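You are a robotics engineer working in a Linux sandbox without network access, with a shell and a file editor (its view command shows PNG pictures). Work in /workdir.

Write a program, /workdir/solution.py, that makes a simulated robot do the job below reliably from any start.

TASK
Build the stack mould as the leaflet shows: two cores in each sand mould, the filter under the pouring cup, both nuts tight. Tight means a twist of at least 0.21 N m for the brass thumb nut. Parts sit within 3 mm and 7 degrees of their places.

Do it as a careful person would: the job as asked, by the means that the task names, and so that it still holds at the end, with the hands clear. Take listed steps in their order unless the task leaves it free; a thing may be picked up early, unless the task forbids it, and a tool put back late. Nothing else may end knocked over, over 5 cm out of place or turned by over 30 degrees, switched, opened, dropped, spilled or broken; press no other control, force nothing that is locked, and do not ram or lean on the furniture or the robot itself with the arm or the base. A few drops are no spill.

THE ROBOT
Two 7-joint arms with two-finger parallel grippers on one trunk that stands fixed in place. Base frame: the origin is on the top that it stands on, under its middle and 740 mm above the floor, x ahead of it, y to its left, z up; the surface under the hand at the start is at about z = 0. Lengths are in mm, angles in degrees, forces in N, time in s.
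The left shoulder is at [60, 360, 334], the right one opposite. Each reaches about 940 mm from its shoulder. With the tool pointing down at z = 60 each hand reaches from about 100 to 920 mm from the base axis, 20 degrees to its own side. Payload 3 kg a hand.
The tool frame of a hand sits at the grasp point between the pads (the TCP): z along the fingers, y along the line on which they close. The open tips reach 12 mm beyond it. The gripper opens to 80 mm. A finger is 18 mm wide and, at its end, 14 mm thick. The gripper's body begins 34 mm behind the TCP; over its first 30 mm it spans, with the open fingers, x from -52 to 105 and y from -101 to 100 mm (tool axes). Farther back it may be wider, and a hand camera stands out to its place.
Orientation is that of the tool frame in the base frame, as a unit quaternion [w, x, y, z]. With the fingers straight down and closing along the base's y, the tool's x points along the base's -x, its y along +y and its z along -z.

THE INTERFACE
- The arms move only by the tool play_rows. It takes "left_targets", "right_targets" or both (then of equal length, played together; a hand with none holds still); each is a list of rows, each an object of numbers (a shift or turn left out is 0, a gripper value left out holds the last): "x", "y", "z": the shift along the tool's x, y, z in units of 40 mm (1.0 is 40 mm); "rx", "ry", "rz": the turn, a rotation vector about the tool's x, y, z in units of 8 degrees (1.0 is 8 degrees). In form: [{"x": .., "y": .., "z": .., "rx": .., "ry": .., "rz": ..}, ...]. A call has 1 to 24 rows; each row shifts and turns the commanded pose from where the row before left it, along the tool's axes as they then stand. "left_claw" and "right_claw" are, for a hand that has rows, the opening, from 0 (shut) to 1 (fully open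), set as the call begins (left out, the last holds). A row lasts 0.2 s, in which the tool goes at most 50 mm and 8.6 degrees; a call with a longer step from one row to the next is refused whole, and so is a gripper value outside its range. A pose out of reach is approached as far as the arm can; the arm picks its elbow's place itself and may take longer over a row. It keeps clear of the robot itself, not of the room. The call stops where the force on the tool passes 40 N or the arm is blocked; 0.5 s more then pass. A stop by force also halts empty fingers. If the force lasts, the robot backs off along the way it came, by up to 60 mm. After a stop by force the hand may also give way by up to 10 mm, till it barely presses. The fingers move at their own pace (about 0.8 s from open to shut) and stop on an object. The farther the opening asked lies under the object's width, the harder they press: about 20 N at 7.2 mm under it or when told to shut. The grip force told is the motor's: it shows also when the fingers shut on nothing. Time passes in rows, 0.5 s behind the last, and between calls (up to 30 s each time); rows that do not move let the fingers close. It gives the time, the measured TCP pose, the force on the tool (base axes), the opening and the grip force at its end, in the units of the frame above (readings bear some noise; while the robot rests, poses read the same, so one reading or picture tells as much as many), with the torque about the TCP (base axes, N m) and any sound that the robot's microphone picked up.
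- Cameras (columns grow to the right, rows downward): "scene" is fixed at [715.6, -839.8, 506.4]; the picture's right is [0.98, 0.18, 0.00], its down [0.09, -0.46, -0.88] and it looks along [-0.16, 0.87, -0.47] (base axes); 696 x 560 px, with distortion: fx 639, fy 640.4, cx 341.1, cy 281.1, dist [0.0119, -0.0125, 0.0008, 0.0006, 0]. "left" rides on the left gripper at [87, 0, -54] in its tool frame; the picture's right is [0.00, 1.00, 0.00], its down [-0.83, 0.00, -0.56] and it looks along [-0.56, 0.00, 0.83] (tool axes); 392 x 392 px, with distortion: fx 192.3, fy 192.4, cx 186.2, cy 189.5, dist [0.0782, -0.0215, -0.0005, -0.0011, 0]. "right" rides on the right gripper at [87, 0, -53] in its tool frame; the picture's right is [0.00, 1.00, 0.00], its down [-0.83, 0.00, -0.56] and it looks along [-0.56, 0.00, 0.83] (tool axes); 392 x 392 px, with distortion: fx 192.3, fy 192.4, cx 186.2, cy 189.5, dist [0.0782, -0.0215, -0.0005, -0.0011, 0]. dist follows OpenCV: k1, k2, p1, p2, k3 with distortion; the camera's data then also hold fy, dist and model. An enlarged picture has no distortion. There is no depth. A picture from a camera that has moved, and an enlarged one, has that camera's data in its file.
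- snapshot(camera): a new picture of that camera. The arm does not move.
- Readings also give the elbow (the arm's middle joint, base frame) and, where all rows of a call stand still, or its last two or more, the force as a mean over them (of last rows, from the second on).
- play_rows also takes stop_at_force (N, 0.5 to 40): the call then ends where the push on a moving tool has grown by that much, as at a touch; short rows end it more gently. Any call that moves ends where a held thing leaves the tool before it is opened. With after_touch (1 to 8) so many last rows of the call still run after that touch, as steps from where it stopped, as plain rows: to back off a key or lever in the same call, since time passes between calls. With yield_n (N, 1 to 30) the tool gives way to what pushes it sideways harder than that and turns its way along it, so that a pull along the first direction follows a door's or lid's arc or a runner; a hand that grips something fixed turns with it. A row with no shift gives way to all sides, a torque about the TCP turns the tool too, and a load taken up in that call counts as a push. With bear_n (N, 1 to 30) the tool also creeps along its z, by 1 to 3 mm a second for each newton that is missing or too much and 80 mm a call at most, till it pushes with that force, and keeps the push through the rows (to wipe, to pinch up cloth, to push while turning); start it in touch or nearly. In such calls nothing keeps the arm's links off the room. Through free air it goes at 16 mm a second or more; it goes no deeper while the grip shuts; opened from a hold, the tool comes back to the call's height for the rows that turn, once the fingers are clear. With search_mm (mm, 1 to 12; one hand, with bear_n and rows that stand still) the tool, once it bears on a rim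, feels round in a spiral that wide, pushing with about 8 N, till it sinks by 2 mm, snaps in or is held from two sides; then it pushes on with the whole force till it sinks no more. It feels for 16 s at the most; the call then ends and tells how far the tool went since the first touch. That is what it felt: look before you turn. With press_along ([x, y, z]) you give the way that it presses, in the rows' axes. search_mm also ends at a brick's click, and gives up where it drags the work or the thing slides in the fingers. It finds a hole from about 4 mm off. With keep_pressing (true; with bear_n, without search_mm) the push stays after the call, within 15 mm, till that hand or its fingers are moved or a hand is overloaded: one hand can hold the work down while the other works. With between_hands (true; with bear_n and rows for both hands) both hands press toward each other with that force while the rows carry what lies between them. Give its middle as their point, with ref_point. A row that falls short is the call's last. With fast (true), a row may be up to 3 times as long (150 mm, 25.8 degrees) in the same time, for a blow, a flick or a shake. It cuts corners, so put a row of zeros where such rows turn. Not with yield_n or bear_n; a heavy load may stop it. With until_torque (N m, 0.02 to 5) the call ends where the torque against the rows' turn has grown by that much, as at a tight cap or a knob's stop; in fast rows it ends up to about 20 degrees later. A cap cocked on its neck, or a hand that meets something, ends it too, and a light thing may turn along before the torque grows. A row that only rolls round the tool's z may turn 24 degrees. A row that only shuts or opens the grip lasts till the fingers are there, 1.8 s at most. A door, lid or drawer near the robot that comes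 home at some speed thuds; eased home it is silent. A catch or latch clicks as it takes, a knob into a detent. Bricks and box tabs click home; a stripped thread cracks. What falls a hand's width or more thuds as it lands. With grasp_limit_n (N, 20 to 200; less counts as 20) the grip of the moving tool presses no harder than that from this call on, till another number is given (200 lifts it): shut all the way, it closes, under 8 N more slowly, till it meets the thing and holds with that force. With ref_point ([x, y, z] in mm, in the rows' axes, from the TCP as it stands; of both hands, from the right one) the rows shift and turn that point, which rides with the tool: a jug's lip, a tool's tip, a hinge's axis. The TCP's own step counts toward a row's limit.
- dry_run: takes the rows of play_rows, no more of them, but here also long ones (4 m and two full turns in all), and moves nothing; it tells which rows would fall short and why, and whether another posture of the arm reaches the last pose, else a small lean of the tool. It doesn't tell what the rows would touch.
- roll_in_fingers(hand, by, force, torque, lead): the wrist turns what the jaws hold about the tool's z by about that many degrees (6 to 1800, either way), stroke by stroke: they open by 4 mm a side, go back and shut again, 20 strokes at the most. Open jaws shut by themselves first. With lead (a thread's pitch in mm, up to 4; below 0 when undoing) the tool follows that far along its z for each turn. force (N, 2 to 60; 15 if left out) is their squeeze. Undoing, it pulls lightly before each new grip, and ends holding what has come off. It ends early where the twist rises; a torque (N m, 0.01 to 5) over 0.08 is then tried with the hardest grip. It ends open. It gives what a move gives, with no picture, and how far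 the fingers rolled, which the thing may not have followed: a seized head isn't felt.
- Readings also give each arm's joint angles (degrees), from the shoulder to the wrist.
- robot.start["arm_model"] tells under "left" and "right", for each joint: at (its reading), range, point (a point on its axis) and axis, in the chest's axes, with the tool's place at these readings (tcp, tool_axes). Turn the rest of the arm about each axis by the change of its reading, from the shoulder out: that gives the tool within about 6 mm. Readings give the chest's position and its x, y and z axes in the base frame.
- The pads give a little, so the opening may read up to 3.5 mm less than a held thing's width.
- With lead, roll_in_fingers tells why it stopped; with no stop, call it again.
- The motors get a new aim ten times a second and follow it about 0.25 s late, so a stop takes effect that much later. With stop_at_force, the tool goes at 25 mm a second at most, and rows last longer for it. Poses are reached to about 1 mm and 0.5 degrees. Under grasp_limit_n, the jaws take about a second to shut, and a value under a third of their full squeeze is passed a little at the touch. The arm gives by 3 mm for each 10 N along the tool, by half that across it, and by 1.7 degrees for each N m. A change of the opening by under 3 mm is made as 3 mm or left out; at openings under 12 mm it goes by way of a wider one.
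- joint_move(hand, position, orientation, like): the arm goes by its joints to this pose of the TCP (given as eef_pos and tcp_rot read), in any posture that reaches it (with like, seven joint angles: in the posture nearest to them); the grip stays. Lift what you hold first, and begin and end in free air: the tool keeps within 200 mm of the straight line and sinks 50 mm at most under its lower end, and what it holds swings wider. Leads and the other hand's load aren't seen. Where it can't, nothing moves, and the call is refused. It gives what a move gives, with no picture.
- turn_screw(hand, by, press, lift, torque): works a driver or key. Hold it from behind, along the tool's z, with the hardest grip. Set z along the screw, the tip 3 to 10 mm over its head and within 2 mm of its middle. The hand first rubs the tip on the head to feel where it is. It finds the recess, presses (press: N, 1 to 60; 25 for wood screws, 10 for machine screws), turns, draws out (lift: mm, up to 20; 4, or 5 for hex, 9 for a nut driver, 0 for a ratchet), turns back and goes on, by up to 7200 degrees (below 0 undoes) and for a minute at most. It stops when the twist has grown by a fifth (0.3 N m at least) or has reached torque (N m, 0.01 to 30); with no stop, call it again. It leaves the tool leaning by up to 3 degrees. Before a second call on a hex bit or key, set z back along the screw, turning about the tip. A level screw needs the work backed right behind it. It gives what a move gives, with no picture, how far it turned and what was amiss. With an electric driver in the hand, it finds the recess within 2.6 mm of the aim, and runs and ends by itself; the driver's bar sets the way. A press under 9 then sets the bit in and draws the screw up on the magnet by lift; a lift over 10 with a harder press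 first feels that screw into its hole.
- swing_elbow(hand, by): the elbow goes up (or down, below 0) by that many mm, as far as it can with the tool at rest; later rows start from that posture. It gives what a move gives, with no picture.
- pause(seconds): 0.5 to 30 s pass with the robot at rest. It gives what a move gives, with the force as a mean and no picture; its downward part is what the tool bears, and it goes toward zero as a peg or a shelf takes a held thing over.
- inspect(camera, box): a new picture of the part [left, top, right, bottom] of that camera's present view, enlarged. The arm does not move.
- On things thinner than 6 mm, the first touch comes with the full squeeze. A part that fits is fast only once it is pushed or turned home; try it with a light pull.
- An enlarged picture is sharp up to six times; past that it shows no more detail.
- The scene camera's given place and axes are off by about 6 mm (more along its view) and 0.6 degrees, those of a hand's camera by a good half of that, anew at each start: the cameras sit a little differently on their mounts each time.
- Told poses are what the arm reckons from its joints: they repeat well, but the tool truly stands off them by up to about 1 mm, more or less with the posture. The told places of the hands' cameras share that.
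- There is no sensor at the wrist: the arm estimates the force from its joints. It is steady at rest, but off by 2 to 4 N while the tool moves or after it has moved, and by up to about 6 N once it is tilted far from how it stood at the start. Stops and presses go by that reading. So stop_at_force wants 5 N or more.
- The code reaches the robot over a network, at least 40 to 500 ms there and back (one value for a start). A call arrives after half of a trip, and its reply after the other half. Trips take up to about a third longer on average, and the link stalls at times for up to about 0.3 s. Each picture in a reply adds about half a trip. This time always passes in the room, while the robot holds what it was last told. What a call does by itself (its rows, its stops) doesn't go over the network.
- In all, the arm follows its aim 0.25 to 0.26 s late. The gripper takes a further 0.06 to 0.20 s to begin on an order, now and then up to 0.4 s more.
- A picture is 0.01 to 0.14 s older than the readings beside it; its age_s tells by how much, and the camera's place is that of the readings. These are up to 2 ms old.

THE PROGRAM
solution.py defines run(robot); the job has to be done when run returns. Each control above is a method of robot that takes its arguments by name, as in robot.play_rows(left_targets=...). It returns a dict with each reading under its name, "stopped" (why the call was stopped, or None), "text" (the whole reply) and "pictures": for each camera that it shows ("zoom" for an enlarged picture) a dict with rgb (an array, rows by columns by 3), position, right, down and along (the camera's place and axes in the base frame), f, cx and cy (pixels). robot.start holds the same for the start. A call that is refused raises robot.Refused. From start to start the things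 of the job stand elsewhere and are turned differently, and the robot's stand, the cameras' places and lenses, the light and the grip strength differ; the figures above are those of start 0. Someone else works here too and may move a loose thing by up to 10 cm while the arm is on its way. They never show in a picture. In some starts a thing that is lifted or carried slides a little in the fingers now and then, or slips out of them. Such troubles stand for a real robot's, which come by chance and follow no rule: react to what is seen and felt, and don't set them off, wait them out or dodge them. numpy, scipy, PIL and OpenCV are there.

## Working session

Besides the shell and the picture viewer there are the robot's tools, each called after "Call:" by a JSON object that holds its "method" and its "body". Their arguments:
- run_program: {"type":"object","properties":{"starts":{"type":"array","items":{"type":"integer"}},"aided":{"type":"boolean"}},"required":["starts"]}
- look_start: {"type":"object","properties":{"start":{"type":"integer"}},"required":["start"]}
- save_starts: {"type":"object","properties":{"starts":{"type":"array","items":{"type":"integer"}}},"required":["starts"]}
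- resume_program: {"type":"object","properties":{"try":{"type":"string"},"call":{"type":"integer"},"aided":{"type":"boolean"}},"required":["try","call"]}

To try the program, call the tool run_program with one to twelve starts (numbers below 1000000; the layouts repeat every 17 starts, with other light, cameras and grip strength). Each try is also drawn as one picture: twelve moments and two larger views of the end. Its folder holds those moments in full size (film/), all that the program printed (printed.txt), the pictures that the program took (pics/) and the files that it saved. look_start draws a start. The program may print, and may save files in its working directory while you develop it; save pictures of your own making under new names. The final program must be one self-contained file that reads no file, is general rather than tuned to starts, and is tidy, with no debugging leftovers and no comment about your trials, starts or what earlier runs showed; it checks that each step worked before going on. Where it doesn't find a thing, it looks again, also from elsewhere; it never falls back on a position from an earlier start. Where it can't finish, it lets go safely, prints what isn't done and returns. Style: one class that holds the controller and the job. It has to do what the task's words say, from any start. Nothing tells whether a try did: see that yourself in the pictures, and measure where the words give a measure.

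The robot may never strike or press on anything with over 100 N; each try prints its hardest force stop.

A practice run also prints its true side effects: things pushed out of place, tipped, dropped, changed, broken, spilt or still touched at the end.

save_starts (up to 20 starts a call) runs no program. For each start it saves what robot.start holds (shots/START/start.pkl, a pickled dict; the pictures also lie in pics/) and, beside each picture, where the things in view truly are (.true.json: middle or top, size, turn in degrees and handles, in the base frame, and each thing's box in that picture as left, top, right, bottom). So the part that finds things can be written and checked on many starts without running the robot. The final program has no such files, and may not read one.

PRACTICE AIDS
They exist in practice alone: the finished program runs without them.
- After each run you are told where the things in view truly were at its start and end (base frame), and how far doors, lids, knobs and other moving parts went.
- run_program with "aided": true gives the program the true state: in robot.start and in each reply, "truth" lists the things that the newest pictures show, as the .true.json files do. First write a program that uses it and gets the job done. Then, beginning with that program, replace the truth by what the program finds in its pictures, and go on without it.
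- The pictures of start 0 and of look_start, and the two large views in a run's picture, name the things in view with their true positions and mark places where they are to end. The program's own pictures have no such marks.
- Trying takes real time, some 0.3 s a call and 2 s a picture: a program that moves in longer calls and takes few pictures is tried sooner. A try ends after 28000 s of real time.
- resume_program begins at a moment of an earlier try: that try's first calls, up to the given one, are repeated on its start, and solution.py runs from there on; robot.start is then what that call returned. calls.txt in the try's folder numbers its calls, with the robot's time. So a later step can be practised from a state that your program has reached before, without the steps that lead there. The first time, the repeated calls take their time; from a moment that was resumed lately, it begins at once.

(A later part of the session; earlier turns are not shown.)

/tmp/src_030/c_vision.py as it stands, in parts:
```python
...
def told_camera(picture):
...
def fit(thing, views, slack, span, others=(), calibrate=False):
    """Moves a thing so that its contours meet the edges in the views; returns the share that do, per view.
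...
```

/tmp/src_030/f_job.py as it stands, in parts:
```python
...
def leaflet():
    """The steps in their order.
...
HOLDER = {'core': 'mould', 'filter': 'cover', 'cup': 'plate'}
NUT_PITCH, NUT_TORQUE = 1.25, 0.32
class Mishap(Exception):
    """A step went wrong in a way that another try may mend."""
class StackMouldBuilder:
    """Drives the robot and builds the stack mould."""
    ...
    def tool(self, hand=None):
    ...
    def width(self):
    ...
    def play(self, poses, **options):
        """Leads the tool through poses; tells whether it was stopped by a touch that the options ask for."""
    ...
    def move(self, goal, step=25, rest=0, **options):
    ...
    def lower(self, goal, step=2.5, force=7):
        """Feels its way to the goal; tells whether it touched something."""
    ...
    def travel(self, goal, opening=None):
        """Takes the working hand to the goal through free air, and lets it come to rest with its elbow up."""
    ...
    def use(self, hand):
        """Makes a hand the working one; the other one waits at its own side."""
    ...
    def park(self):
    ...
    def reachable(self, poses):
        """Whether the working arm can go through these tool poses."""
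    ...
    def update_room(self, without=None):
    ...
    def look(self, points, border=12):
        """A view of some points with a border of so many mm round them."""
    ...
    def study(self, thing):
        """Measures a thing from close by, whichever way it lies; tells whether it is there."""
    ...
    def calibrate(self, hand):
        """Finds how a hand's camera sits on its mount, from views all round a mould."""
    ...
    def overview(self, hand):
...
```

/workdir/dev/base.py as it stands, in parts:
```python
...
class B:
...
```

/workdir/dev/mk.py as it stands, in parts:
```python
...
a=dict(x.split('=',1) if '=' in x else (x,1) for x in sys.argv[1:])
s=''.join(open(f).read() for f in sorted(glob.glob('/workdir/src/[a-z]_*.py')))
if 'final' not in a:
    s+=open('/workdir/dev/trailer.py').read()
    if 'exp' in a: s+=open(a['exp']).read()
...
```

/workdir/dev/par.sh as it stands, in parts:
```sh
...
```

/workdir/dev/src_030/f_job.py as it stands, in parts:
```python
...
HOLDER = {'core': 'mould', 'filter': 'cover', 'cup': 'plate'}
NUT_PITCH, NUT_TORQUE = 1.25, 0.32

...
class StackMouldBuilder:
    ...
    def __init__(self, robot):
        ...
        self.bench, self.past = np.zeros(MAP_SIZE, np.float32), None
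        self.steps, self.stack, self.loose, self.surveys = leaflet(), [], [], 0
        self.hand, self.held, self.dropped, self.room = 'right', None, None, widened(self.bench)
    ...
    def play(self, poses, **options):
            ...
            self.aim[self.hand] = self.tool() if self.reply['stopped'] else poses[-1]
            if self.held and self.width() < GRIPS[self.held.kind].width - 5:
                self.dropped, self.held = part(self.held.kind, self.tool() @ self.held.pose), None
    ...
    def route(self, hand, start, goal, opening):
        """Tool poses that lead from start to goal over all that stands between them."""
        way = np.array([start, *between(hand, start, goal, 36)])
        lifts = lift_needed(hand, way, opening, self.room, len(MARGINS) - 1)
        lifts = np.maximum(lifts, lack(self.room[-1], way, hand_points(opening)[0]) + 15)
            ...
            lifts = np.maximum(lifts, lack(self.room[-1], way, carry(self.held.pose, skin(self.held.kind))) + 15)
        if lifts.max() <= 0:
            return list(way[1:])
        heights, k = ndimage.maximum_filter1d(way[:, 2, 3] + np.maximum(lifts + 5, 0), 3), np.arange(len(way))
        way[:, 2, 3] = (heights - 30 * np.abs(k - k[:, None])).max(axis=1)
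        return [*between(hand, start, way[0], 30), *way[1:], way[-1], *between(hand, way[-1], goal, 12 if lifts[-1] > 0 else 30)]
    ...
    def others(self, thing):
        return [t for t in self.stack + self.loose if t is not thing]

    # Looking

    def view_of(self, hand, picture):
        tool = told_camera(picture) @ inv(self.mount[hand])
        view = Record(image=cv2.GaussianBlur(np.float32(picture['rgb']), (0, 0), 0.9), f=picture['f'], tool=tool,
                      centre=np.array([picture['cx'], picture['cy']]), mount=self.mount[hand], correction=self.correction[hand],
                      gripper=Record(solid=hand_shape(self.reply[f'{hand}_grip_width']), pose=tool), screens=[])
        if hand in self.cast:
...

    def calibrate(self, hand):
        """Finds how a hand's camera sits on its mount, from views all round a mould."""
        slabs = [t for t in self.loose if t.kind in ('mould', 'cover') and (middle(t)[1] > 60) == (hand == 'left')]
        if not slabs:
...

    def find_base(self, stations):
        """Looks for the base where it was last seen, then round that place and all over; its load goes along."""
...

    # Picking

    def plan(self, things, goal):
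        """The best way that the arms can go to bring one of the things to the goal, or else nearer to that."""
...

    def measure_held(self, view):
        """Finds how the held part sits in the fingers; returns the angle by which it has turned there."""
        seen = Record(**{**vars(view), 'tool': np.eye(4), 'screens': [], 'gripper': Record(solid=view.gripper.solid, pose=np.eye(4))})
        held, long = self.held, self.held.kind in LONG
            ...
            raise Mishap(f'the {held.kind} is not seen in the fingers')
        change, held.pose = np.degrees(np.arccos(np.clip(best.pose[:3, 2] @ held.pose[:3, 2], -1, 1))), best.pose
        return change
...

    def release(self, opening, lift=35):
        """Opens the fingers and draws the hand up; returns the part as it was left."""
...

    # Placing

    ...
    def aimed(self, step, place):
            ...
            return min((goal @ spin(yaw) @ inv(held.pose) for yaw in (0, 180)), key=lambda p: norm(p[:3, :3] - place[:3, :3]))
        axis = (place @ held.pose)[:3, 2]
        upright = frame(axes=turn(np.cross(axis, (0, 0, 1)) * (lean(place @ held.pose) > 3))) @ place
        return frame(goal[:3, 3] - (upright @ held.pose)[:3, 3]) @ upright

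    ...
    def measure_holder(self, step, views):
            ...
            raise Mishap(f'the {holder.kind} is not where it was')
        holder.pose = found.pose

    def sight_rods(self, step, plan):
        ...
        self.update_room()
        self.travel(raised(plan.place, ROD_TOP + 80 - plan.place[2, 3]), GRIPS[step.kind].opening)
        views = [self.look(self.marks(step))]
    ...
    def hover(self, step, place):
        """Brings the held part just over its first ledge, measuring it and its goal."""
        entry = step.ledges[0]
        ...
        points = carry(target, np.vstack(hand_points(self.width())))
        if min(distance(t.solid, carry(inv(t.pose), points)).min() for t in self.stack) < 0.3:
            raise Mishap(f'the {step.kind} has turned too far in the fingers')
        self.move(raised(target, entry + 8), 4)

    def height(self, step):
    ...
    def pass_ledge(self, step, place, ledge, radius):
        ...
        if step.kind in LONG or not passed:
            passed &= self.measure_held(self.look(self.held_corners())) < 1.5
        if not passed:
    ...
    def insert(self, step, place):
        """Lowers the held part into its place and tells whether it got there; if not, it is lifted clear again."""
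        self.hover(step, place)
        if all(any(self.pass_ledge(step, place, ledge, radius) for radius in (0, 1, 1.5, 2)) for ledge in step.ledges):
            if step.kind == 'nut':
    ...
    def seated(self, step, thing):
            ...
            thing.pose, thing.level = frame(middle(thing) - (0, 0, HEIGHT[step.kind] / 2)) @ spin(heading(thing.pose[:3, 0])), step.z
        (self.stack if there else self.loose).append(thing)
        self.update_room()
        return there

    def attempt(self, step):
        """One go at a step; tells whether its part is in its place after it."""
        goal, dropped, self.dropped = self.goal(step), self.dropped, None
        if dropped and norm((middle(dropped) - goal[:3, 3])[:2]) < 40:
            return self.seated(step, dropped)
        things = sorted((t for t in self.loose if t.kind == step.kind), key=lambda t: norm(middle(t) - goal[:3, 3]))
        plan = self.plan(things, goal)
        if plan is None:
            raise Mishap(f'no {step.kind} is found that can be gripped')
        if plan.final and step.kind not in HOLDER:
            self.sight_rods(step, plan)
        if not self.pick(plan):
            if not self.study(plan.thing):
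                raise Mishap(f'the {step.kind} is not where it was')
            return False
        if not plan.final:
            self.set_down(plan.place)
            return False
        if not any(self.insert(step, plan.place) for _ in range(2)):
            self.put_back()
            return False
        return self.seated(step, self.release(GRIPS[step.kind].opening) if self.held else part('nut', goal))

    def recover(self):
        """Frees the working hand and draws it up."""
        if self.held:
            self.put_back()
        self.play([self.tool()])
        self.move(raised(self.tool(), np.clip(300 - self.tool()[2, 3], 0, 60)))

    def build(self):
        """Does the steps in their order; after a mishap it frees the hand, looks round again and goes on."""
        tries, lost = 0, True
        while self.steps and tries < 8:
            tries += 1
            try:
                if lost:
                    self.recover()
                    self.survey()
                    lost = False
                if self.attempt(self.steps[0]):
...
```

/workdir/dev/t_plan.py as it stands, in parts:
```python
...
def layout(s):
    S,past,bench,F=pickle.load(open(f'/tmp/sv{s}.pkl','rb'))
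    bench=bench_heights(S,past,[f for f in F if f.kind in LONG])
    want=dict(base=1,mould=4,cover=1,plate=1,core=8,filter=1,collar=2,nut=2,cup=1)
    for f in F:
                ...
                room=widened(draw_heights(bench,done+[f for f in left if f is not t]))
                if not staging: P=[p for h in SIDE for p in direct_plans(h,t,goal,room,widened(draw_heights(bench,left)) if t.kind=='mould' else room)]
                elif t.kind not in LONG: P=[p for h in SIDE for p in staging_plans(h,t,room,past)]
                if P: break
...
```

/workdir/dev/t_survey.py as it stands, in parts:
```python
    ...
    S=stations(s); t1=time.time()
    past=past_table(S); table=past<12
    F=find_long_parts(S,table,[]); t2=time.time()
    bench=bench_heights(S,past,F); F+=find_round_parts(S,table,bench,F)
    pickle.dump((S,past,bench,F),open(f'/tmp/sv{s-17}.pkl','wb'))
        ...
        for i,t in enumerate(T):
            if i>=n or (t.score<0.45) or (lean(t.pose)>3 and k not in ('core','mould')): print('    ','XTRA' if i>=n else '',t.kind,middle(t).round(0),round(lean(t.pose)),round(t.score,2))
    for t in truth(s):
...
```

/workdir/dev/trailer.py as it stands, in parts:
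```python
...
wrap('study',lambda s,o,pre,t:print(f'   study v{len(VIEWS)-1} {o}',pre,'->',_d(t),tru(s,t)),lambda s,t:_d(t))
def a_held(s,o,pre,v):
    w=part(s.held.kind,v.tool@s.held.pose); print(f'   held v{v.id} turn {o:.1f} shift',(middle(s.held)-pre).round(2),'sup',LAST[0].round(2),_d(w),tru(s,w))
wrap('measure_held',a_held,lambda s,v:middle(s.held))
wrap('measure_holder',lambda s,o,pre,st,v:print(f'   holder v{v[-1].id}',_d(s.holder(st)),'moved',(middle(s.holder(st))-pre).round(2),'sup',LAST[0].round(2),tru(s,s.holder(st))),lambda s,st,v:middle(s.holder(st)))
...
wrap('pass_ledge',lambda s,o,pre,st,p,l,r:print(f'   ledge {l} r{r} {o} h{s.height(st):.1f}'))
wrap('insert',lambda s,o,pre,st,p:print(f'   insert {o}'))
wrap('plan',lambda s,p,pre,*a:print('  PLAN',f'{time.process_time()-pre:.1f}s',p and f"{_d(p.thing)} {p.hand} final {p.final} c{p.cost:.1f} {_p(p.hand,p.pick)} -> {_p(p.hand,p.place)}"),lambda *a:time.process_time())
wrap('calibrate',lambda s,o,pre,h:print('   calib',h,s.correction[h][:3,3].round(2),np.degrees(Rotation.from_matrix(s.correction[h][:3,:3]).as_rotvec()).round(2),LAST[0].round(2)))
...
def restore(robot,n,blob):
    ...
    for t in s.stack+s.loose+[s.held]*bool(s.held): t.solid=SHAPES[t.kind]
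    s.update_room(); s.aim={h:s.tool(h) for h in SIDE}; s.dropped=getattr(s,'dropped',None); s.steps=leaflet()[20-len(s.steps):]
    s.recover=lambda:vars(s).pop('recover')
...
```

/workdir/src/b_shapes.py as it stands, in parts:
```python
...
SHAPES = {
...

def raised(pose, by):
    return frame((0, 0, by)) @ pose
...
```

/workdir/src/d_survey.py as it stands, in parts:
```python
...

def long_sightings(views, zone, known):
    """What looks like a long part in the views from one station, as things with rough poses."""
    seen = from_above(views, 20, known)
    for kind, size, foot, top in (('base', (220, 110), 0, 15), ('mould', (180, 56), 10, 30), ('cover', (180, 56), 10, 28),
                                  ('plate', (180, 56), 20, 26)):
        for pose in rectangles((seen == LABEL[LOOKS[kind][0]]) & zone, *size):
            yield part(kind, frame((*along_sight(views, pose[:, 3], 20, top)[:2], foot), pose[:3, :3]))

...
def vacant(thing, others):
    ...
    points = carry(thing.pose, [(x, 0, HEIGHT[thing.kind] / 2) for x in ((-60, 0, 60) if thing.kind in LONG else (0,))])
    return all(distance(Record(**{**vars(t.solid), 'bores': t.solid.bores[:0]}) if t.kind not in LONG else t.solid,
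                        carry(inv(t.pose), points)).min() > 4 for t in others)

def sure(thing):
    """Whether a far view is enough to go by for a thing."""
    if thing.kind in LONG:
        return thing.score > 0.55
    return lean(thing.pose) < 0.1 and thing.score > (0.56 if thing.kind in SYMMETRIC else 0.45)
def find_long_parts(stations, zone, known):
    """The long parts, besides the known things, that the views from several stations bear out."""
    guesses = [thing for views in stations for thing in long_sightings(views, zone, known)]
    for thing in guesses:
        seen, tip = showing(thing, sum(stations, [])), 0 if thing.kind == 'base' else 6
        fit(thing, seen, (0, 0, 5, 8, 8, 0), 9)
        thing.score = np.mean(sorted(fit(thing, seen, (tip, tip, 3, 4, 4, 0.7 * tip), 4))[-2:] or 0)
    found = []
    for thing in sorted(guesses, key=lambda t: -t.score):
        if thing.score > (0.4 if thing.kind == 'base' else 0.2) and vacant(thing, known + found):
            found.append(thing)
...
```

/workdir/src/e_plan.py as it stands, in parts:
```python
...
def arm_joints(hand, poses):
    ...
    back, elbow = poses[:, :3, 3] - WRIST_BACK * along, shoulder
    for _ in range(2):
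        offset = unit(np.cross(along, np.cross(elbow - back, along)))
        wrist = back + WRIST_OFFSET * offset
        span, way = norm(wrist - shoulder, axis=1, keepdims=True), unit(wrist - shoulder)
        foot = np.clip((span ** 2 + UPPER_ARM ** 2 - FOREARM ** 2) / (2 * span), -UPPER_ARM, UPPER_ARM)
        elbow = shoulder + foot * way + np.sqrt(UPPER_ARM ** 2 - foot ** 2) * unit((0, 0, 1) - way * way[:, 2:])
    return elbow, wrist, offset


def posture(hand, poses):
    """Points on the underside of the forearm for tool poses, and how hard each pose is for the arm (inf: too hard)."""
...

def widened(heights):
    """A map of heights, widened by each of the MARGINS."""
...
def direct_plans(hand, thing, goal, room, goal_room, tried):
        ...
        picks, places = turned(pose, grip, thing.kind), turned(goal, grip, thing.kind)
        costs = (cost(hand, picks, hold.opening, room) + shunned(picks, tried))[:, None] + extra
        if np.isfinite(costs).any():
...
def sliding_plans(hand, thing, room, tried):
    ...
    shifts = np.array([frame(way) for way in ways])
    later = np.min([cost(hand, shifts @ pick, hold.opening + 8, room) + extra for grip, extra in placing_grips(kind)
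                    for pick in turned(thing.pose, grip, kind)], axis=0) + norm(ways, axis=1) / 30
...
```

```bash
cd /workdir; cat > dev/ed.py <<'E'
def sub(path, old, new):
    s=open(path).read(); assert s.count(old)==1,(path,old[:70],s.count(old))
    open(path,'w').write(s.replace(old,new))
def between(path, a, b, new):
    s=open(path).read(); i=s.index(a); j=s.index(b,i) if b else len(s)
    open(path,'w').write(s[:i]+new+s[j:])
B,C,D,P,F=['/workdir/src/'+n for n in ('b_shapes.py','c_vision.py','d_survey.py','e_plan.py','f_job.py')]
E
python - <<'E'
exec(open('dev/ed.py').read())
between(D,"    return all(distance(Record(","def sure(",'''    return all(distance(t.solid, carry(inv(t.pose), points)).min() > 4
               and (t.kind in LONG or norm(middle(thing) - middle(t)) > 0.6 * t.solid.extent) for t in others)


''')
sub(P,"hold.opening + 8, room)","hold.opening, room)")
sub(F,"self.steps, self.stack, self.loose, self.surveys = leaflet(), [], [], 0","self.steps, self.stack, self.loose, self.tried, self.surveys = leaflet(), [], [], [], 0")
sub(F,"self.width() < GRIPS[self.held.kind].width - 5:","self.width() < self.held.width - 5:")
sub(F,'''        """Tool poses that lead from start to goal over all that stands between them."""
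        way = np.array([start, *between(hand, start, goal, 36)])
''','''        """Tool poses that lead from start to goal over all that stands between them; a small part is carried low."""
        way = np.array([start, *between(hand, start, goal, 36)])
        if self.held and self.held.kind not in LONG:
            way[:-1, 2, 3] = np.minimum(way[:-1, 2, 3], start[2, 3] + 15)
''')
sub(F,'''        if lifts.max() <= 0:
            return list(way[1:])
        heights, k = ndimage.maximum_filter1d(way[:, 2, 3] + np.maximum(lifts + 5, 0), 3), np.arange(len(way))
''','''        if lifts.max() <= 0 and not self.held:
            return list(way[1:])
        heights, k = ndimage.maximum_filter1d(way[:, 2, 3] + np.maximum(lifts + 5, 0), 3), np.arange(len(way))
''')
sub(F,"        tool = told_camera(picture) @ inv(self.mount[hand])\n","        tool = frame(self.tool(hand)[:3, 3], (told_camera(picture) @ inv(self.mount[hand]))[:3, :3])\n")
sub(F,'''        return [t for t in self.stack + self.loose if t is not thing]
''','''        return [t for t in self.stack + self.loose if t is not thing]

    def ground(self):
        """Map of the height of what a round part can stand on."""
        return draw_heights(self.bench * (self.bench < PILE_TOP), [t for t in self.stack + self.loose if t.kind in LONG])

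    def forget(self, thing):
        self.loose = [t for t in self.loose if t is not thing]
''')
between(F,"        if thing.kind in LONG:\n            fit(thing, views, (3, 3, 10","    def calibrate(",'''        for _ in range(2):
            place = middle(thing)
            found = locate(thing, views, others) if thing.kind in LONG else \\
                identify(alike(thing.kind), place, views, self.ground(), others, 0.75)
            vars(thing).update(vars(found), studied=True)
            if norm(middle(thing) - place) < 4:
                break
        return thing.score > 0.47

''')
sub(F,"slabs = [t for t in self.loose if t.kind in ('mould', 'cover') and (middle(t)[1] > 60) == (hand == 'left')]",
      "slabs = [t for t in self.loose if t.kind in ('mould', 'cover') and t.score > 0.4 and (middle(t)[1] > 60) == (hand == 'left')]")
between(F,"    def find_base(","    # Picking",'''    def shift_stack(self, thing, pose):
        """Gives one thing of the stack a new pose; the others go along."""
        shift = pose @ inv(thing.pose)
        for other in self.stack:
            other.pose = shift @ other.pose

    def find_base(self, stations, zone):
        """Looks for the base where it was last seen, then round that place and all over."""
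        def tried(pose):
            base = part('base', pose)
            load = [part(t.kind, pose @ inv(self.stack[0].pose) @ t.pose) for t in self.stack[1:]]
            views = showing(base, sum(stations, []))
            fit(base, views, (0, 0, 5, 8, 8, 0), 9, load)
            base.score, base.level = np.mean(sorted(fit(base, views, (0, 0, 3, 4, 4, 0), 4, load))[-2:] or 0), 0
            return base

        found = [tried(t.pose) for t in self.stack[:1]]
        if not found or found[0].score < 0.45:
            poses = [t.pose for views in stations for t in long_sightings(views, zone, []) if t.kind == 'base']
            if len(self.stack) > 1:
                poses = [frame((x, y, 0)) @ self.stack[0].pose for x, y in product(range(-36, 37, 18), repeat=2)]
            found += map(tried, poses)
        base = max(found, key=lambda t: t.score + 0.05 * (t is found[0]), default=None)
        if base is None or base.score < 0.25:
            raise Mishap('the base is not found')
        self.stack = self.stack or [base]
        self.shift_stack(self.stack[0], base.pose)

    def take_stock(self, things, before):
        """Adds things to the loose parts. Doubtful ones, and those seen only before, are studied if their kind is short."""
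        for k, thing in enumerate(things):
            same = [t for t in before if t.studied and t.kind in alike(thing.kind) and norm(middle(t) - middle(thing)) < 8]
            things[k] = same[0] if same and not sure(thing) else thing
        doubtful = sorted((t for t in things if not t.studied and not sure(t)), key=lambda t: -t.score)
        self.loose += things
        for thing in doubtful + [t for t in before if vacant(t, self.stack + self.loose)]:
            self.forget(thing)
            if set(alike(thing.kind)) & set(self.missing()):
                self.loose.append(thing)
                if not self.study(thing) or not vacant(thing, self.others(thing)):
                    self.forget(thing)

    def survey(self):
        """Finds all parts that are not yet in their places, and the first time what else stands on the bench."""
        stations = self.overview(self.hand) + self.overview('left' if self.hand == 'right' else 'right')
        self.surveys += 1
        if self.past is None:
            past = past_table(stations)
            self.stack = []
            self.find_base(stations, past < 12)
            self.loose = [t for t in find_long_parts(stations, past < 12, self.stack) if t.kind != 'base']
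            self.bench = bench_heights(stations, past, self.stack + [t for t in self.loose if t.score > 0.4])
            for hand in sorted(SIDE, key=lambda hand: hand != self.hand):
                self.calibrate(hand)
            self.past, self.loose = past_table(stations), []
        self.find_base(stations, self.past < 12)
        slabs = [t for t in find_long_parts(stations, self.past < 12, self.stack) if t.kind != 'base']
        plain = [t for t in slabs if t.score > 0.4]
        if len(self.stack) == 1 and not self.tried:
            self.bench = bench_heights(stations, self.past, self.stack + plain)
        zone = (self.past < 12) & (self.bench < 50) & (np.hypot(*(np.indices(MAP_SIZE).T + MAP_CORNER).T) > 280)
        before, self.loose = self.loose, plain
        rounds = find_round_parts(stations, zone, BOARD_TOP, self.ground(), self.stack + plain)
        self.loose = []
        self.take_stock(slabs + rounds, before)
        hosts = [t for t in self.stack if t.kind in LONG]
        for host in [t for t in self.loose if t.kind in LONG] + hosts[:1] + hosts[1:][-1:]:
            if set(self.missing()) - set(LONG):
                floor = BASE_TOP if host.kind == 'base' else middle(host)[2] + HEIGHT[host.kind] / 2
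                self.take_stock(find_round_parts(stations, footprint([host]), floor, self.ground(), self.stack + self.loose), [])
        self.update_room()

''')
between(F,"    def plan(","    def measure_held(",'''    def plans(self, thing, goal, direct):
        """Ways to bring a thing straight to the goal, or else ways to make it lie better."""
        self.update_room(thing)
        there = widened(draw_heights(self.bench, self.loose)) if thing.kind == 'mould' else self.room
        for hand in SIDE:
            if direct:
                yield from direct_plans(hand, thing, goal, self.room, there, self.tried)
            elif thing.kind in LONG:
                yield from sliding_plans(hand, thing, self.room, self.tried)
            else:
                yield from staging_plans(hand, thing, self.room, self.past, self.tried)

    def plan(self, step):
        """The best way that the arms can go for a step; a part that lies on top of another is taken first."""
        goal = self.goal(step)
        things = sorted((t for t in self.loose if t.kind == step.kind), key=lambda t: norm(middle(t) - goal[:3, 3]))
        on_top = [t for t in things if middle(t)[2] > BOARD_TOP + HEIGHT[t.kind] / 2 + 9]
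        for group, direct in product((on_top, things), (True, False)):
            for thing in group:
                for plan in sorted(self.plans(thing, goal, direct), key=lambda plan: plan.cost)[:12]:
                    above = [raised(pose, max(240 - pose[2, 3], 50)) for pose in (plan.pick, plan.place)]
                    self.use(plan.hand)
                    if self.reachable([above[0], plan.pick, above[0], above[1], plan.place]):
                        thing.pose, plan.thing = plan.pose, thing
                        return plan
        raise Mishap(f'no {step.kind} is found that can be gripped')

    def confirm(self, thing, views):
        """Measures a thing anew where it is believed to be; tells whether it is there and lies as believed."""
        found, others = part(thing.kind, thing.pose), self.others(thing)
        if thing.kind in LONG:
            found.score = np.mean(fit(found, views, (3, 3, 3, 4, 4, 2), 5, others))
        elif abs(thing.pose[2, 2]) > 0.9999:
            found = recognise(thing.kind, middle(thing), views, underside(thing), others)
        else:
            found.score = np.mean(fit(found, views, (3, 3, 3, 2, 2, 1), 2.5, others))
        if found.score < 0.45 or found.pose[:3, 2] @ thing.pose[:3, 2] < 0.9:
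            return False
        thing.pose = found.pose if thing.kind in LONG else frame(found.pose[:3, 3], turned_to(thing.pose, found.pose[:3, 2]))
        return True

    def pick(self, plan):
        """Measures the plan's thing on the way down and takes it; tells whether it was there."""
        thing, grip, views = plan.thing, inv(plan.thing.pose) @ plan.pick, []
        clear = corners(thing)[:, 2].max() - carry(plan.pick, hand_points(plan.opening)[0])[:, 2].min() + 8
        self.update_room()
        self.travel(raised(plan.pick, clear + 45), plan.opening)
        for height in (clear, 0.6 * clear):
            views.append(self.look(corners(thing), 15))
            if not self.confirm(thing, views):
                return False
            if self.lower(raised(thing.pose @ grip, height), 5):
                raise Mishap(f'something is in the way over the {thing.kind}')
        pick = thing.pose @ grip
        if self.lower(pick, 3) and self.tool()[2, 3] > pick[2, 3] + 2.5:
            raise Mishap(f'something is in the way beside the {thing.kind}')
        self.forget(thing)
        self.update_room()
        self.held = part(thing.kind, inv(grip))
        self.held.origin, self.held.width, self.held.opening = thing.pose, plan.width, plan.opening
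        self.play([self.tool()], grasp_limit_n=GRIPS[thing.kind].squeeze)
        if self.width() > plan.width + 2.5:
            self.release()
            raise Mishap(f'the {thing.kind} sits wrongly in the fingers')
        self.held.pose[[0, 2], 3] = (inv(self.tool()) @ thing.pose)[[0, 2], 3]
        return True

''')
sub(F,'''    def measure_held(self, view):
        """Finds how the held part sits in the fingers; returns the angle by which it has turned there."""
''','''    def measure_held(self, view, guided=False):
        """Finds how the held part sits in the fingers; returns the angle by which it has turned there.

        Of a part that the rods guide, only a turn between the pads and a slide along them count.
        """
''')
sub(F,'''        change, held.pose = np.degrees''','''        if guided:
            tip = Rotation.from_matrix(best.pose[:3, :3] @ held.pose[:3, :3].T).as_rotvec() * (0, 1, 0)
            best.pose = frame(np.where((1, 0, 1), best.pose[:3, 3], held.pose[:3, 3]), turn(tip) @ held.pose[:3, :3])
        change, held.pose = np.degrees''')
between(F,"    def release(","    # Placing",'''    def release(self):
        """Opens the fingers and draws the hand up; returns the part as it was left."""
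        thing, self.opening[self.hand], self.held = part(self.held.kind, self.tool() @ self.held.pose), self.held.opening, None
        self.play([self.tool()])
        self.move(raised(self.tool(), 35), 12, 1)
        return thing

    def set_down(self, place):
        """Puts the held part on the bench, about where a tool pose leaves it."""
        self.travel(raised(place, 30))
        kind, before = self.held.kind, self.held.pose
        try:
            self.measure_held(self.look(self.held_corners()))
        except Mishap:
            self.held.pose = before
        ground = height_at(self.bench, carry(place, middle(self.held)))
        gap = 0 if kind in LONG else underside(part(kind, place @ self.held.pose)) - ground
        if not self.lower(raised(place, 5 - gap), 5):
            self.lower(raised(place, -1.5 - gap), 1.5, 5)
        thing = self.release()
        if kind not in LONG and lean(thing.pose) < 60:
            thing.pose = frame((*middle(thing)[:2], ground))
        self.loose.append(thing)
        self.update_room()

    def put_back(self):
        """Frees the hand: a long part goes back where it was, a round one to a free place."""
        held, place = self.held, None
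        if held.kind not in LONG:
            places = free_spots(self.hand, self.tool()[:3, 3], self.room, self.past)
            place = resting_poses(self.hand, held.kind, inv(held.pose), held.opening, places, self.room)[1]
        self.set_down(held.origin @ inv(held.pose) if place is None else place)

    def slide(self, plan):
        """Draws the held long part along the bench as far as the plan says, and leaves it there."""
        self.move(frame(plan.place[:3, 3] - plan.pick[:3, 3] + (0, 0, 1)) @ self.tool(), 4, stop_at_force=12)
        self.loose.append(self.release())

''')
sub(F,'''        axis = (place @ held.pose)[:3, 2]
        upright = frame(axes=turn(np.cross(axis, (0, 0, 1)) * (lean(place @ held.pose) > 3))) @ place
''','''        upright = frame(axes=turned_to(place @ held.pose, (0, 0, 1))) @ inv(held.pose) if lean(place @ held.pose) > 3 else place
''')
sub(B,'''def raised(pose, by):''','''def turned_to(pose, axis):
    """A pose's axes, turned the shortest way till its z lies along an axis."""
    normal = np.cross(pose[:3, 2], axis)
    return turn(unit(normal) * np.arctan2(norm(normal), pose[:3, 2] @ axis)) @ pose[:3, :3]


def raised(pose, by):''')
sub(F,"        holder.pose = found.pose\n","        self.shift_stack(holder, found.pose)\n")
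sub(F,"self.travel(raised(plan.place, ROD_TOP + 80 - plan.place[2, 3]), GRIPS[step.kind].opening)","self.travel(raised(plan.place, ROD_TOP + 80 - plan.place[2, 3]), plan.opening)")
sub(F,'''        """Brings the held part just over its first ledge, measuring it and its goal."""''','''        """Brings the held part just over its first ledge, measuring it and its goal; tells whether its grip will do."""''')
sub(F,'''for t in self.stack) < 0.3:
            raise Mishap(f'the {step.kind} has turned too far in the fingers')
        self.move(raised(target, entry + 8), 4)
''','''for t in self.stack) < (1 if step.kind == 'mould' else 0.3):
            return False
        self.move(raised(target, entry + 8), 4)
        return True
''')
sub(F,"passed &= self.measure_held(self.look(self.held_corners())) < 1.5","passed &= self.measure_held(self.look(self.held_corners()), step.kind in LONG) < 1.5")
sub(F,'''        self.hover(step, place)
        if all(''','''        if not self.hover(step, place):
            return False
        if all(''')
sub(F,'''        (self.stack if there else self.loose).append(thing)
''','''        self.loose = [t for t in self.loose if vacant(t, [thing])]
        (self.stack if there else self.loose).append(thing)
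''')
between(F,"    def attempt(",None,'''    def attempt(self, step):
        """One go at a step; tells whether its part is in its place after it."""
        dropped, self.dropped = self.dropped, None
        if dropped and norm((middle(dropped) - self.goal(step)[:3, 3])[:2]) < 40:
            return self.seated(step, dropped)
        plan = self.plan(step)
        self.tried += [plan.pick, plan.place]
        if plan.final and step.kind not in HOLDER:
            self.sight_rods(step, plan)
        if not self.pick(plan):
            if not self.study(plan.thing):
                raise Mishap(f'the {step.kind} is not where it was')
            return False
        if not plan.final and step.kind in LONG:
            self.slide(plan)
            return False
        self.move(raised(self.tool(), 16), 8)
        if not plan.final:
            self.set_down(plan.place)
            return False
        if not any(self.insert(step, plan.place) for _ in range(2)):
            self.put_back()
            return False
        return self.seated(step, self.release() if self.held else part('nut', self.goal(step)))

    def recover(self):
        """Frees the working hand and draws it up."""
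        if self.held:
            self.put_back()
        self.play([self.tool()])
        self.move(raised(self.tool(), np.clip(300 - self.tool()[2, 3], 0, 60)))

    def build(self):
        """Does the steps in their order; after a mishap it frees the hand, looks round again and goes on."""
        tries, lost, parked = 0, True, False
        while not parked and tries < TRIES + 3:
            tries += 1
            try:
                if lost:
                    self.recover()
                if not self.steps or tries > TRIES:
                    self.park()
                    parked = True
                    continue
                if lost:
                    self.survey()
                    lost = False
                if self.attempt(self.steps[0]):
                    self.steps, self.tried, tries = self.steps[1:], [], 0
            except (Mishap, self.robot.Refused) as mishap:
                print(f'Trying again: {mishap}')
                lost = True
        print('Not done: ' + ', '.join(step.kind for step in self.steps) if self.steps else 'The stack mould is built.')


def run(robot):
    StackMouldBuilder(robot).build()
''')
sub(F,"NUT_PITCH, NUT_TORQUE = 1.25, 0.32","NUT_PITCH, NUT_TORQUE, TRIES = 1.25, 0.34, 10")
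T='/workdir/dev/trailer.py'
sub(T,"wrap('measure_held',a_held,lambda s,v:middle(s.held))","wrap('measure_held',a_held,lambda s,v,*a:middle(s.held))")
sub(T,"def a_held(s,o,pre,v):","def a_held(s,o,pre,v,*a):")
sub(T,"wrap('insert',","wrap('hover',lambda s,o,pre,st,p:o or print('   hover False'))\nwrap('insert',")
sub(T,"s.dropped=getattr(s,'dropped',None);","s.tried=getattr(s,'tried',[]);")
sub(T,"f\"{_d(p.thing)} {p.hand} final {p.final} c","f\"{_d(p.thing)} {p.hand} final {p.final} w{p.width} c")
E
python dev/mk.py
sed -i "s/table=past<12/table=past<12; /; s/F+=find_round_parts(S,table,bench,F)/F0=F; F=[f for f in F if f.score>0.4]; bench=bench_heights(S,past,F); zone=table\&(bench<50)\&(np.hypot(*(np.indices(MAP_SIZE).T+MAP_CORNER).T)>280); F=F0+find_round_parts(S,zone,BOARD_TOP,draw_heights(bench*(bench<40),F),F)/; s/bench=bench_heights(S,past,F); F0/F0/; s/(t.score<0.45) or/not sure(t) and (t.score<0.45 or k in LONG) or/" dev/t_survey.py; time sh dev/par.sh dev/t_survey.py
```

```text
1629 lines
== 0 11 16 BAD {'base': 3, 'collar': 1}
     XTRA base [474.  46.  97.] 0 0.6
     XTRA base [474.  46.  97.] 0 0.6
     XTRA base [474.  46.  97.] 0 0.6
      filter [602. 178.  15.] 20 0.54
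      collar [586. 463.  12.] 40 0.69
     XTRA collar [134. 365.  20.] 63 0.46
      nut [634. 378.  19.] 8 0.59
   MISS filter [602.0, 178.0, 16.0] 39 [ 1. 19.]
== 1 10 23 BAD {'base': 3, 'collar': 2}
      base [414.  74.  97.] 0 0.55
     XTRA base [414.  74.  97.] 0 0.55
     XTRA base [414.  74.  97.] 0 0.55
     XTRA base [414.  74.  97.] 0 0.55
      collar [781. 229.  28.] 22 0.58
      collar [823. 271.  28.] 23 0.52
     XTRA collar [340. 725.  20.] 59 0.44
     XTRA collar [396. 781.  20.] 58 0.39
      nut [833. 161.  22.] 5 0.63
   MISS core [210.0, -278.0, 8.0] 90 [12.  3.]
   MISS core [267.0, -318.0, 12.0] 0 [ 8. 12.]
   MISS core [449.0, -221.0, 22.0] 0 [ 2. 25.]
   MISS collar [783.0, 228.0, 16.0] 0 [13. 22.]
== 2 13 27 BAD {'base': 2, 'core': -1, 'filter': 1, 'collar': 3}
      base [447.  91.  97.] 0 0.52
     XTRA base [447.  91.  97.] 0 0.51
     XTRA base [447.  91.  97.] 0 0.51
      core [ 580. -117.   22.] 0 0.44
     XTRA filter [ 692. -243.   20.] 92 0.58
      collar [597. 521.  11.] 30 0.48
     XTRA collar [133. 365.  20.] 63 0.44
     XTRA collar [ 279. -172.   11.] 89 0.38
     XTRA collar [283. -73.  11.] 63 0.36
   MISS core [647.0, -220.0, 22.0] 0 [ 3. 16.]
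   MISS core [698.0, -243.0, 8.0] 90 [59. 74.]
== 3 8 13 BAD {'base': 1}
     XTRA base [451.  50.  97.] 0 0.64
      nut [617. 428.  19.] 5 0.54
      nut [630. 363.  19.] 3 0.53
== 4 10 14 BAD {'base': 3}
      base [537.  88.  97.] 0 0.52
     XTRA base [537.  88.  97.] 0 0.52
     XTRA base [537.  88.  97.] 0 0.52
     XTRA base [537.  88.  97.] 0 0.52
      nut [670. 400.  19.] 5 0.64
      nut [638. 512.  15.] 37 0.61
   MISS core [641.0, -253.0, 22.0] 0 [ 3. 21.]
   MISS core [640.0, -203.0, 22.0] 0 [12. 40.]
   MISS core [694.0, -206.0, 8.0] 90 [12. 17.]
== 5 7 13 BAD {'base': 3, 'collar': 1}
     XTRA base [486.  47.  97.] 0 0.59
     XTRA base [486.  47.  97.] 0 0.59
     XTRA base [486.  47.  97.] 0 0.59
      collar [816. 338.  11.] 45 0.45
      collar [813. 276.  20.] 46 0.42
     XTRA collar [814. 380.  20.] 73 0.38
      nut [807. 192.  22.] 4 0.51
   MISS core [456.0, -206.0, 22.0] 0 [ 1. 21.]
== 6 10 17 BAD {'base': 3, 'filter': 1, 'collar': 3}
     XTRA base [502.  25.  97.] 0 0.62
     XTRA base [502.  25.  97.] 0 0.62
     XTRA base [502.  25.  97.] 0 0.62
     XTRA filter [ 292. -236.    7.] 70 0.36
     XTRA collar [133. 365.  20.] 63 0.46
     XTRA collar [  49. -447.   20.] 85 0.43
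     XTRA collar [275. 170.  22.] 63 0.37
      nut [648. 366.  19.] 4 0.63
   MISS core [662.0, -88.0, 8.0] 90 [ 2. 13.]
== 7 9 18 BAD {'base': 2, 'collar': 1}
     XTRA base [452.  66.  97.] 0 0.57
     XTRA base [452.  66.  97.] 0 0.57
     XTRA collar [134. 366.  20.] 64 0.45
== 8 7 14 BAD {'base': 2}
      base [430.  53.  97.] 0 0.46
     XTRA base [430.  53.  97.] 0 0.46
     XTRA base [430.  53.  97.] 0 0.46
      core [ 705. -279.   20.] 18 0.43
      core [ 637. -129.   19.] 13 0.41
      nut [647. 510.  12.] 40 0.64
      nut [644. 403.  19.] 12 0.59
   MISS core [638.0, -127.0, 22.0] 0 [ 4. 13.]
   MISS core [714.0, -280.0, 8.0] 90 [15. 72.]
== 9 9 11 BAD {'base': 3}
     XTRA base [463. 124.  97.] 0 0.67
     XTRA base [463. 124.  97.] 0 0.67
     XTRA base [463. 124.  97.] 0 0.67
      filter [683. 124.  21.] 3 0.58
      collar [782. 228.  26.] 21 0.54
      nut [824. 187.  22.] 7 0.51
   MISS core [174.0, -254.0, 8.0] 90 [12. 30.]
== 10 9 12 BAD {'base': 2}
      base [436.  94.  97.] 0 0.45
     XTRA base [436.  94.  97.] 0 0.45
     XTRA base [436.  94.  97.] 0 0.44
      filter [596. 269.  17.] 6 0.57
      nut [649. 414.  19.] 6 0.58
   MISS core [714.0, -255.0, 8.0] 90 [14. 50.]
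== 11 15 21 BAD {'base': 3, 'mould': 1, 'core': -1, 'collar': 2}
     XTRA base [499. 204.  97.] 0 0.72
     XTRA base [499. 204.  97.] 0 0.72
     XTRA base [499. 204.  97.] 0 0.72
     XTRA mould [462. -93.  25.] 4 0.33
     XTRA collar [ 637. -273.   16.] 58 0.45
     XTRA collar [535. 595.  14.] 62 0.4
   MISS core [648.0, -221.0, 22.0] 0 [ 2. 25.]
   MISS core [638.0, -273.0, 22.0] 0 [53. 25.]
   MISS core [690.0, -222.0, 12.0] 0 [ 9. 10.]
== 12 11 11 BAD {'base': 2, 'collar': 1}
      base [405. 122.  97.] 0 0.48
     XTRA base [405. 122.  97.] 0 0.48
     XTRA base [405. 122.  97.] 0 0.48
      core [634. -73.  22.] 0 0.44
     XTRA collar [134. 366.  20.] 64 0.43
== 13 10 18 BAD {'base': 3, 'core': -1}
      base [528. 126.  97.] 0 0.55
     XTRA base [528. 126.  97.] 0 0.54
     XTRA base [528. 126.  97.] 0 0.54
     XTRA base [528. 126.  97.] 0 0.54
      collar [857. 278.  23.] 50 0.53
      nut [804. 229.  21.] 8 0.52
   MISS core [239.0, -62.0, 22.0] 0 [203.   0.]
== 14 8 15 BAD {'base': 3, 'core': -1}
     XTRA base [506.  22.  97.] 0 0.59
     XTRA base [506.  22.  97.] 0 0.59
     XTRA base [506.  22.  97.] 0 0.59
      filter [660. 100.  21.] 3 0.55
      collar [815. 279.  26.] 20 0.49
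      nut [716. 176.  20.] 5 0.48
   MISS core [205.0, -253.0, 12.0] 0 [8. 8.]
   MISS core [149.0, -216.0, 8.0] 90 [70. 82.]
== 15 8 10 BAD {'base': 3, 'collar': 1}
     XTRA base [534.  48.  97.] 0 0.6
     XTRA base [534.  48.  97.] 0 0.6
     XTRA base [534.  48.  97.] 0 0.6
      core [705. -80.  11.] 88 0.43
      collar [585. 373.  18.] 13 0.54
      collar [473. 512.  12.] 43 0.51
     XTRA collar [134. 361.  20.] 63 0.42
== 16 11 14 BAD {'base': 3}
     XTRA base [525.  57.  97.] 0 0.6
     XTRA base [525.  57.  97.] 0 0.6
     XTRA base [525.  57.  97.] 0 0.6
      nut [567. 451.  19.] 3 0.59
   MISS core [639.0, -201.0, 22.0] 0 [ 7. 34.]
real	4m8.018s
user	7m23.464s
sys	0m2.587s
```

```bash
cd /workdir; python - <<'E'
exec(open('dev/ed.py').read())
sub(F,"        zone = (self.past < 12) & (self.bench < 50) & (np.hypot(*(np.indices(MAP_SIZE).T + MAP_CORNER).T) > 280)\n","        zone = (self.past < 12) & (self.bench < 50) & clear_of_robot()\n")
sub(P,"def widened(heights):",'''def clear_of_robot():
    """Map of the places that lie far enough from the trunk and the shoulders for a hand to get there."""
    cells = np.moveaxis(np.indices(MAP_SIZE), 0, 2) + MAP_CORNER
    return np.all([norm(cells - place[:2], axis=2) > 170 for place in (np.zeros(2), *SHOULDER.values())], axis=0)


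def widened(heights):''')
sub(D,'''def long_sightings(views, zone, known):
    """What looks like a long part in the views from one station, as things with rough poses."""
    seen = from_above(views, 20, known)
    for kind, size, foot, top in (('base', (220, 110), 0, 15), ('mould', (180, 56), 10, 30), ('cover', (180, 56), 10, 28),
                                  ('plate', (180, 56), 20, 26)):
        for pose in rectangles((seen == LABEL[LOOKS[kind][0]]) & zone, *size):
''','''def long_sightings(kinds, views, zone, known):
    """What looks like a long part of these kinds in the views from one station, as things with rough poses."""
    seen = from_above(views, 20, known)
    for kind in kinds:
        foot, top = {'base': (0, 15), 'mould': (10, 30), 'cover': (10, 28), 'plate': (20, 26)}[kind]
        for pose in rectangles((seen == LABEL[LOOKS[kind][0]]) & zone, *2 * SHAPES[kind].boxes[0, [1, 3]]):
''')
sub(D,'''    """The long parts, besides the known things, that the views from several stations bear out."""
    guesses = [thing for views in stations for thing in long_sightings(views, zone, known)]
    for thing in guesses:
        seen, tip = showing(thing, sum(stations, [])), 0 if thing.kind == 'base' else 6
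        fit(thing, seen, (0, 0, 5, 8, 8, 0), 9)
        thing.score = np.mean(sorted(fit(thing, seen, (tip, tip, 3, 4, 4, 0.7 * tip), 4))[-2:] or 0)
''','''    """The loose long parts, besides the known things, that the views from several stations bear out."""
    guesses = [thing for views in stations for thing in long_sightings(LONG[1:], views, zone, known)]
    for thing in guesses:
        seen = showing(thing, sum(stations, []))
        fit(thing, seen, (0, 0, 5, 8, 8, 0), 9)
        thing.score = np.mean(sorted(fit(thing, seen, (6, 6, 3, 4, 4, 4.2), 4))[-2:] or 0)
''')
sub(D,"thing.score > (0.4 if thing.kind == 'base' else 0.2) and","thing.score > 0.2 and")
sub(F,"long_sightings(views, zone, []) if t.kind == 'base']","long_sightings(['base'], views, zone, [])]")
sub(F,"self.loose = [t for t in find_long_parts(stations, past < 12, self.stack) if t.kind != 'base']\n            self.bench = bench_heights(stations, past, self.stack + [t for t in self.loose if t.score > 0.4])",
      "self.loose = [t for t in find_long_parts(stations, past < 12, self.stack) if t.score > 0.4]\n            self.bench = bench_heights(stations, past, self.stack + self.loose)")
sub(F," and t.score > 0.4 and (middle(t)[1] > 60)"," and (middle(t)[1] > 60)")
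sub(F,"slabs = [t for t in find_long_parts(stations, self.past < 12, self.stack) if t.kind != 'base']","slabs = find_long_parts(stations, self.past < 12, self.stack)")
T='/workdir/dev/t_plan.py'
sub(T,"    bench=bench_heights(S,past,[f for f in F if f.kind in LONG])\n","")
sub(T,"if t.kind=='mould' else room)]","if t.kind=='mould' else room,[])]")
sub(T,"elif t.kind not in LONG: P=[p for h in SIDE for p in staging_plans(h,t,room,past)]","else: P=[p for h in SIDE for p in (sliding_plans(h,t,room,[]) if t.kind in LONG else staging_plans(h,t,room,past,[]))]")
T='/workdir/dev/t_survey.py'
sub(T,"(np.hypot(*(np.indices(MAP_SIZE).T+MAP_CORNER).T)>280)","clear_of_robot()")
sub(T,"F=find_long_parts(S,table,[]);","G=[t for v in S for t in long_sightings(['base'],v,table,[])]\n    for g in G: w=showing(g,sum(S,[])); fit(g,w,(0,0,5,8,8,0),9); g.score=np.mean(sorted(fit(g,w,(0,0,3,4,4,0),4))[-2:] or 0)\n    F=[max(G,key=lambda g:g.score)]; F+=find_long_parts(S,table,F);")
E
python dev/mk.py; time sh dev/par.sh dev/t_plan.py
```

```text
1635 lines
== 0
  4 mould lean 4 r  c7.2 [ 473. -150.   40.] tw 108 tilt -0 roll 8 -> [474.  38.  75.] tw -10 tilt 0 roll 12
  12 core lean 90 r STAGE c6.0 [ 709. -166.   16.] tw 120 tilt -22 roll 0 -> [ 643. -302.   31.] tw -81 tilt 54 roll 0
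  17 collar lean 40 l STAGE c5.9 [586. 462.  24.] tw -57 tilt 28 roll 1 -> [483. 379.  30.] tw 12 tilt 48 roll -0
== 1
  11 core lean 90 r STAGE c5.4 [ 501. -214.   16.] tw 73 tilt -26 roll 0 -> [ 445. -183.   30.] tw -100 tilt 56 roll 0
  12 core lean 90 r STAGE c6.8 [ 215. -273.   16.] tw -30 tilt 38 roll 0 -> [ 361. -221.   33.] tw 50 tilt -32 roll -0
  19 nut lean 0 l STAGE c2.4 [866. 236.  26.] tw -96 tilt 24 roll 0 -> [641. 258.  26.] tw -5 tilt 24 roll 0
== 2
  4 mould lean 0 r  c8.0 [ 457. -104.   40.] tw -78 tilt -0 roll 12 -> [451.  84.  74.] tw 15 tilt 0 roll 12
  9 core lean 90 r STAGE c7.2 [698. -58.  19.] tw 107 tilt -22 roll 0 -> [ 645. -183.   31.] tw -92 tilt 54 roll -0
  11 core lean 90 r STAGE c5.9 [ 707. -114.   16.] tw 116 tilt -22 roll 0 -> [640. -97.  31.] tw 21 tilt 54 roll 0
  12 NONE core []
== 3
== 4
  12 core lean 90 r STAGE c6.5 [ 700. -206.   18.] tw 119 tilt -26 roll 6 -> [ 645. -222.   32.] tw -88 tilt 50 roll 0
  19 nut lean 37 l STAGE c4.7 [638. 512.  26.] tw -57 tilt 27 roll 1 -> [441. 380.  31.] tw 12 tilt 44 roll 0
== 5
  12 core lean 90 r STAGE c5.6 [ 415. -314.   16.] tw -104 tilt 46 roll -0 -> [ 440. -183.   33.] tw 20 tilt -30 roll -0
  17 collar lean 45 l STAGE c4.7 [812. 337.  23.] tw -103 tilt 28 roll 9 -> [678. 185.  27.] tw 1 tilt -16 roll -0
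  19 nut lean 0 l STAGE c2.0 [859. 227.  26.] tw 66 tilt -20 roll 0 -> [679. 141.  26.] tw 4 tilt -20 roll -0
== 6
  12 core lean 90 r STAGE c5.9 [662. -80.  16.] tw 19 tilt 46 roll -0 -> [ 640. -303.   33.] tw 39 tilt -30 roll -0
== 7
== 8
  12 core lean 90 r STAGE c6.1 [ 720. -280.   16.] tw 128 tilt -22 roll 0 -> [ 643. -262.   31.] tw -85 tilt 54 roll 0
  18 nut lean 12 l STAGE c1.7 [644. 403.  28.] tw -55 tilt -8 roll 1 -> [559. 341.  26.] tw 17 tilt -20 roll 0
  19 nut lean 40 l STAGE c5.6 [648. 510.  25.] tw -52 tilt 32 roll -3 -> [601. 258.  32.] tw -4 tilt 52 roll -0
== 9
  11 core lean 90 r STAGE c5.4 [ 402. -316.   16.] tw 95 tilt -26 roll 0 -> [405. -97.  30.] tw -52 tilt 56 roll -0
  12 core lean 90 r STAGE c6.8 [ 179. -249.   16.] tw -42 tilt 38 roll -0 -> [ 441. -141.   33.] tw 45 tilt -32 roll -0
  17 NONE collar ['collar [790.17 363.61   6.  ] yaw 0.00 lean 0.00']
  19 nut lean 0 l STAGE c3.0 [888. 214.  26.] tw -107 tilt 28 roll -0 -> [640. 340.  27.] tw -43 tilt 20 roll 0
== 10
  1 mould lean 1 l  c7.7 [457. 283.  38.] tw 56 tilt 0 roll -13 -> [437. 102.  47.] tw -10 tilt 0 roll -12
  12 core lean 90 r STAGE c6.0 [ 720. -255.   16.] tw 125 tilt -22 roll 0 -> [ 643. -262.   31.] tw -85 tilt 54 roll 0
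  19 nut lean 0 l STAGE c2.2 [661. 499.  26.] tw -22 tilt 28 roll -0 -> [640. 260.  27.] tw -5 tilt 20 roll 0
== 11
  5 core lean 0 r  c6.9 [ 508. -200.   39.] tw -22 tilt 14 roll 0 -> [535. 203.  88.] tw 39 tilt 14 roll 0
  7 mould lean 3 l  c8.8 [ 473. -138.   39.] tw -85 tilt -0 roll 9 -> [491. 203. 103.] tw 61 tilt 0 roll 12
  10 mould lean 6 r  c7.2 [ 433. -289.   39.] tw 25 tilt -6 roll -11 -> [507. 202. 130.] tw 80 tilt -0 roll -12
  11 core lean 90 r STAGE c6.4 [627.  17.  16.] tw 13 tilt -22 roll 0 -> [640. -57.  31.] tw 17 tilt 54 roll 0
  12 NONE core []
  19 nut lean 0 l STAGE c2.2 [643. 547.  26.] tw -27 tilt 28 roll -0 -> [640. 500.  27.] tw -29 tilt 20 roll 0
== 12
== 13
  11 core lean 90 r STAGE c5.6 [ 572. -139.   16.] tw -113 tilt 46 roll -0 -> [ 520. -103.   33.] tw 16 tilt -30 roll -0
  12 NONE core []
  14 NONE filter []
  19 nut lean 0 l STAGE c8.7 [936. 275.  26.] tw -117 tilt 40 roll 0 -> [640. 339.  28.] tw -13 tilt 32 roll -0
== 14
  12 NONE core []
  19 nut lean 0 l STAGE c2.2 [864. 260.  26.] tw 82 tilt -20 roll -0 -> [679. 301.  26.] tw 20 tilt -20 roll 0
== 15
  4 mould lean 0 r  c7.4 [ 420. -185.   39.] tw -65 tilt -0 roll 12 -> [526.  44.  74.] tw -74 tilt -0 roll 12
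  12 core lean 90 r STAGE c6.7 [700. -80.  15.] tw -71 tilt -18 roll 0 -> [ 641. -100.   31.] tw -99 tilt 52 roll -0
  17 collar lean 43 l STAGE c6.8 [472. 511.  23.] tw -78 tilt 29 roll 9 -> [522. 380.  32.] tw 12 tilt 44 roll -0
== 16
  11 core lean 90 r STAGE c6.9 [ 584. -336.   18.] tw 44 tilt 38 roll -0 -> [ 639. -302.   34.] tw 9 tilt -32 roll -0
  12 core lean 90 r STAGE c5.5 [ 627. -369.   16.] tw 60 tilt -26 roll 0 -> [ 602. -297.   31.] tw 8 tilt 50 roll -0
real	3m19.528s
user	6m0.170s
sys	0m4.208s
```

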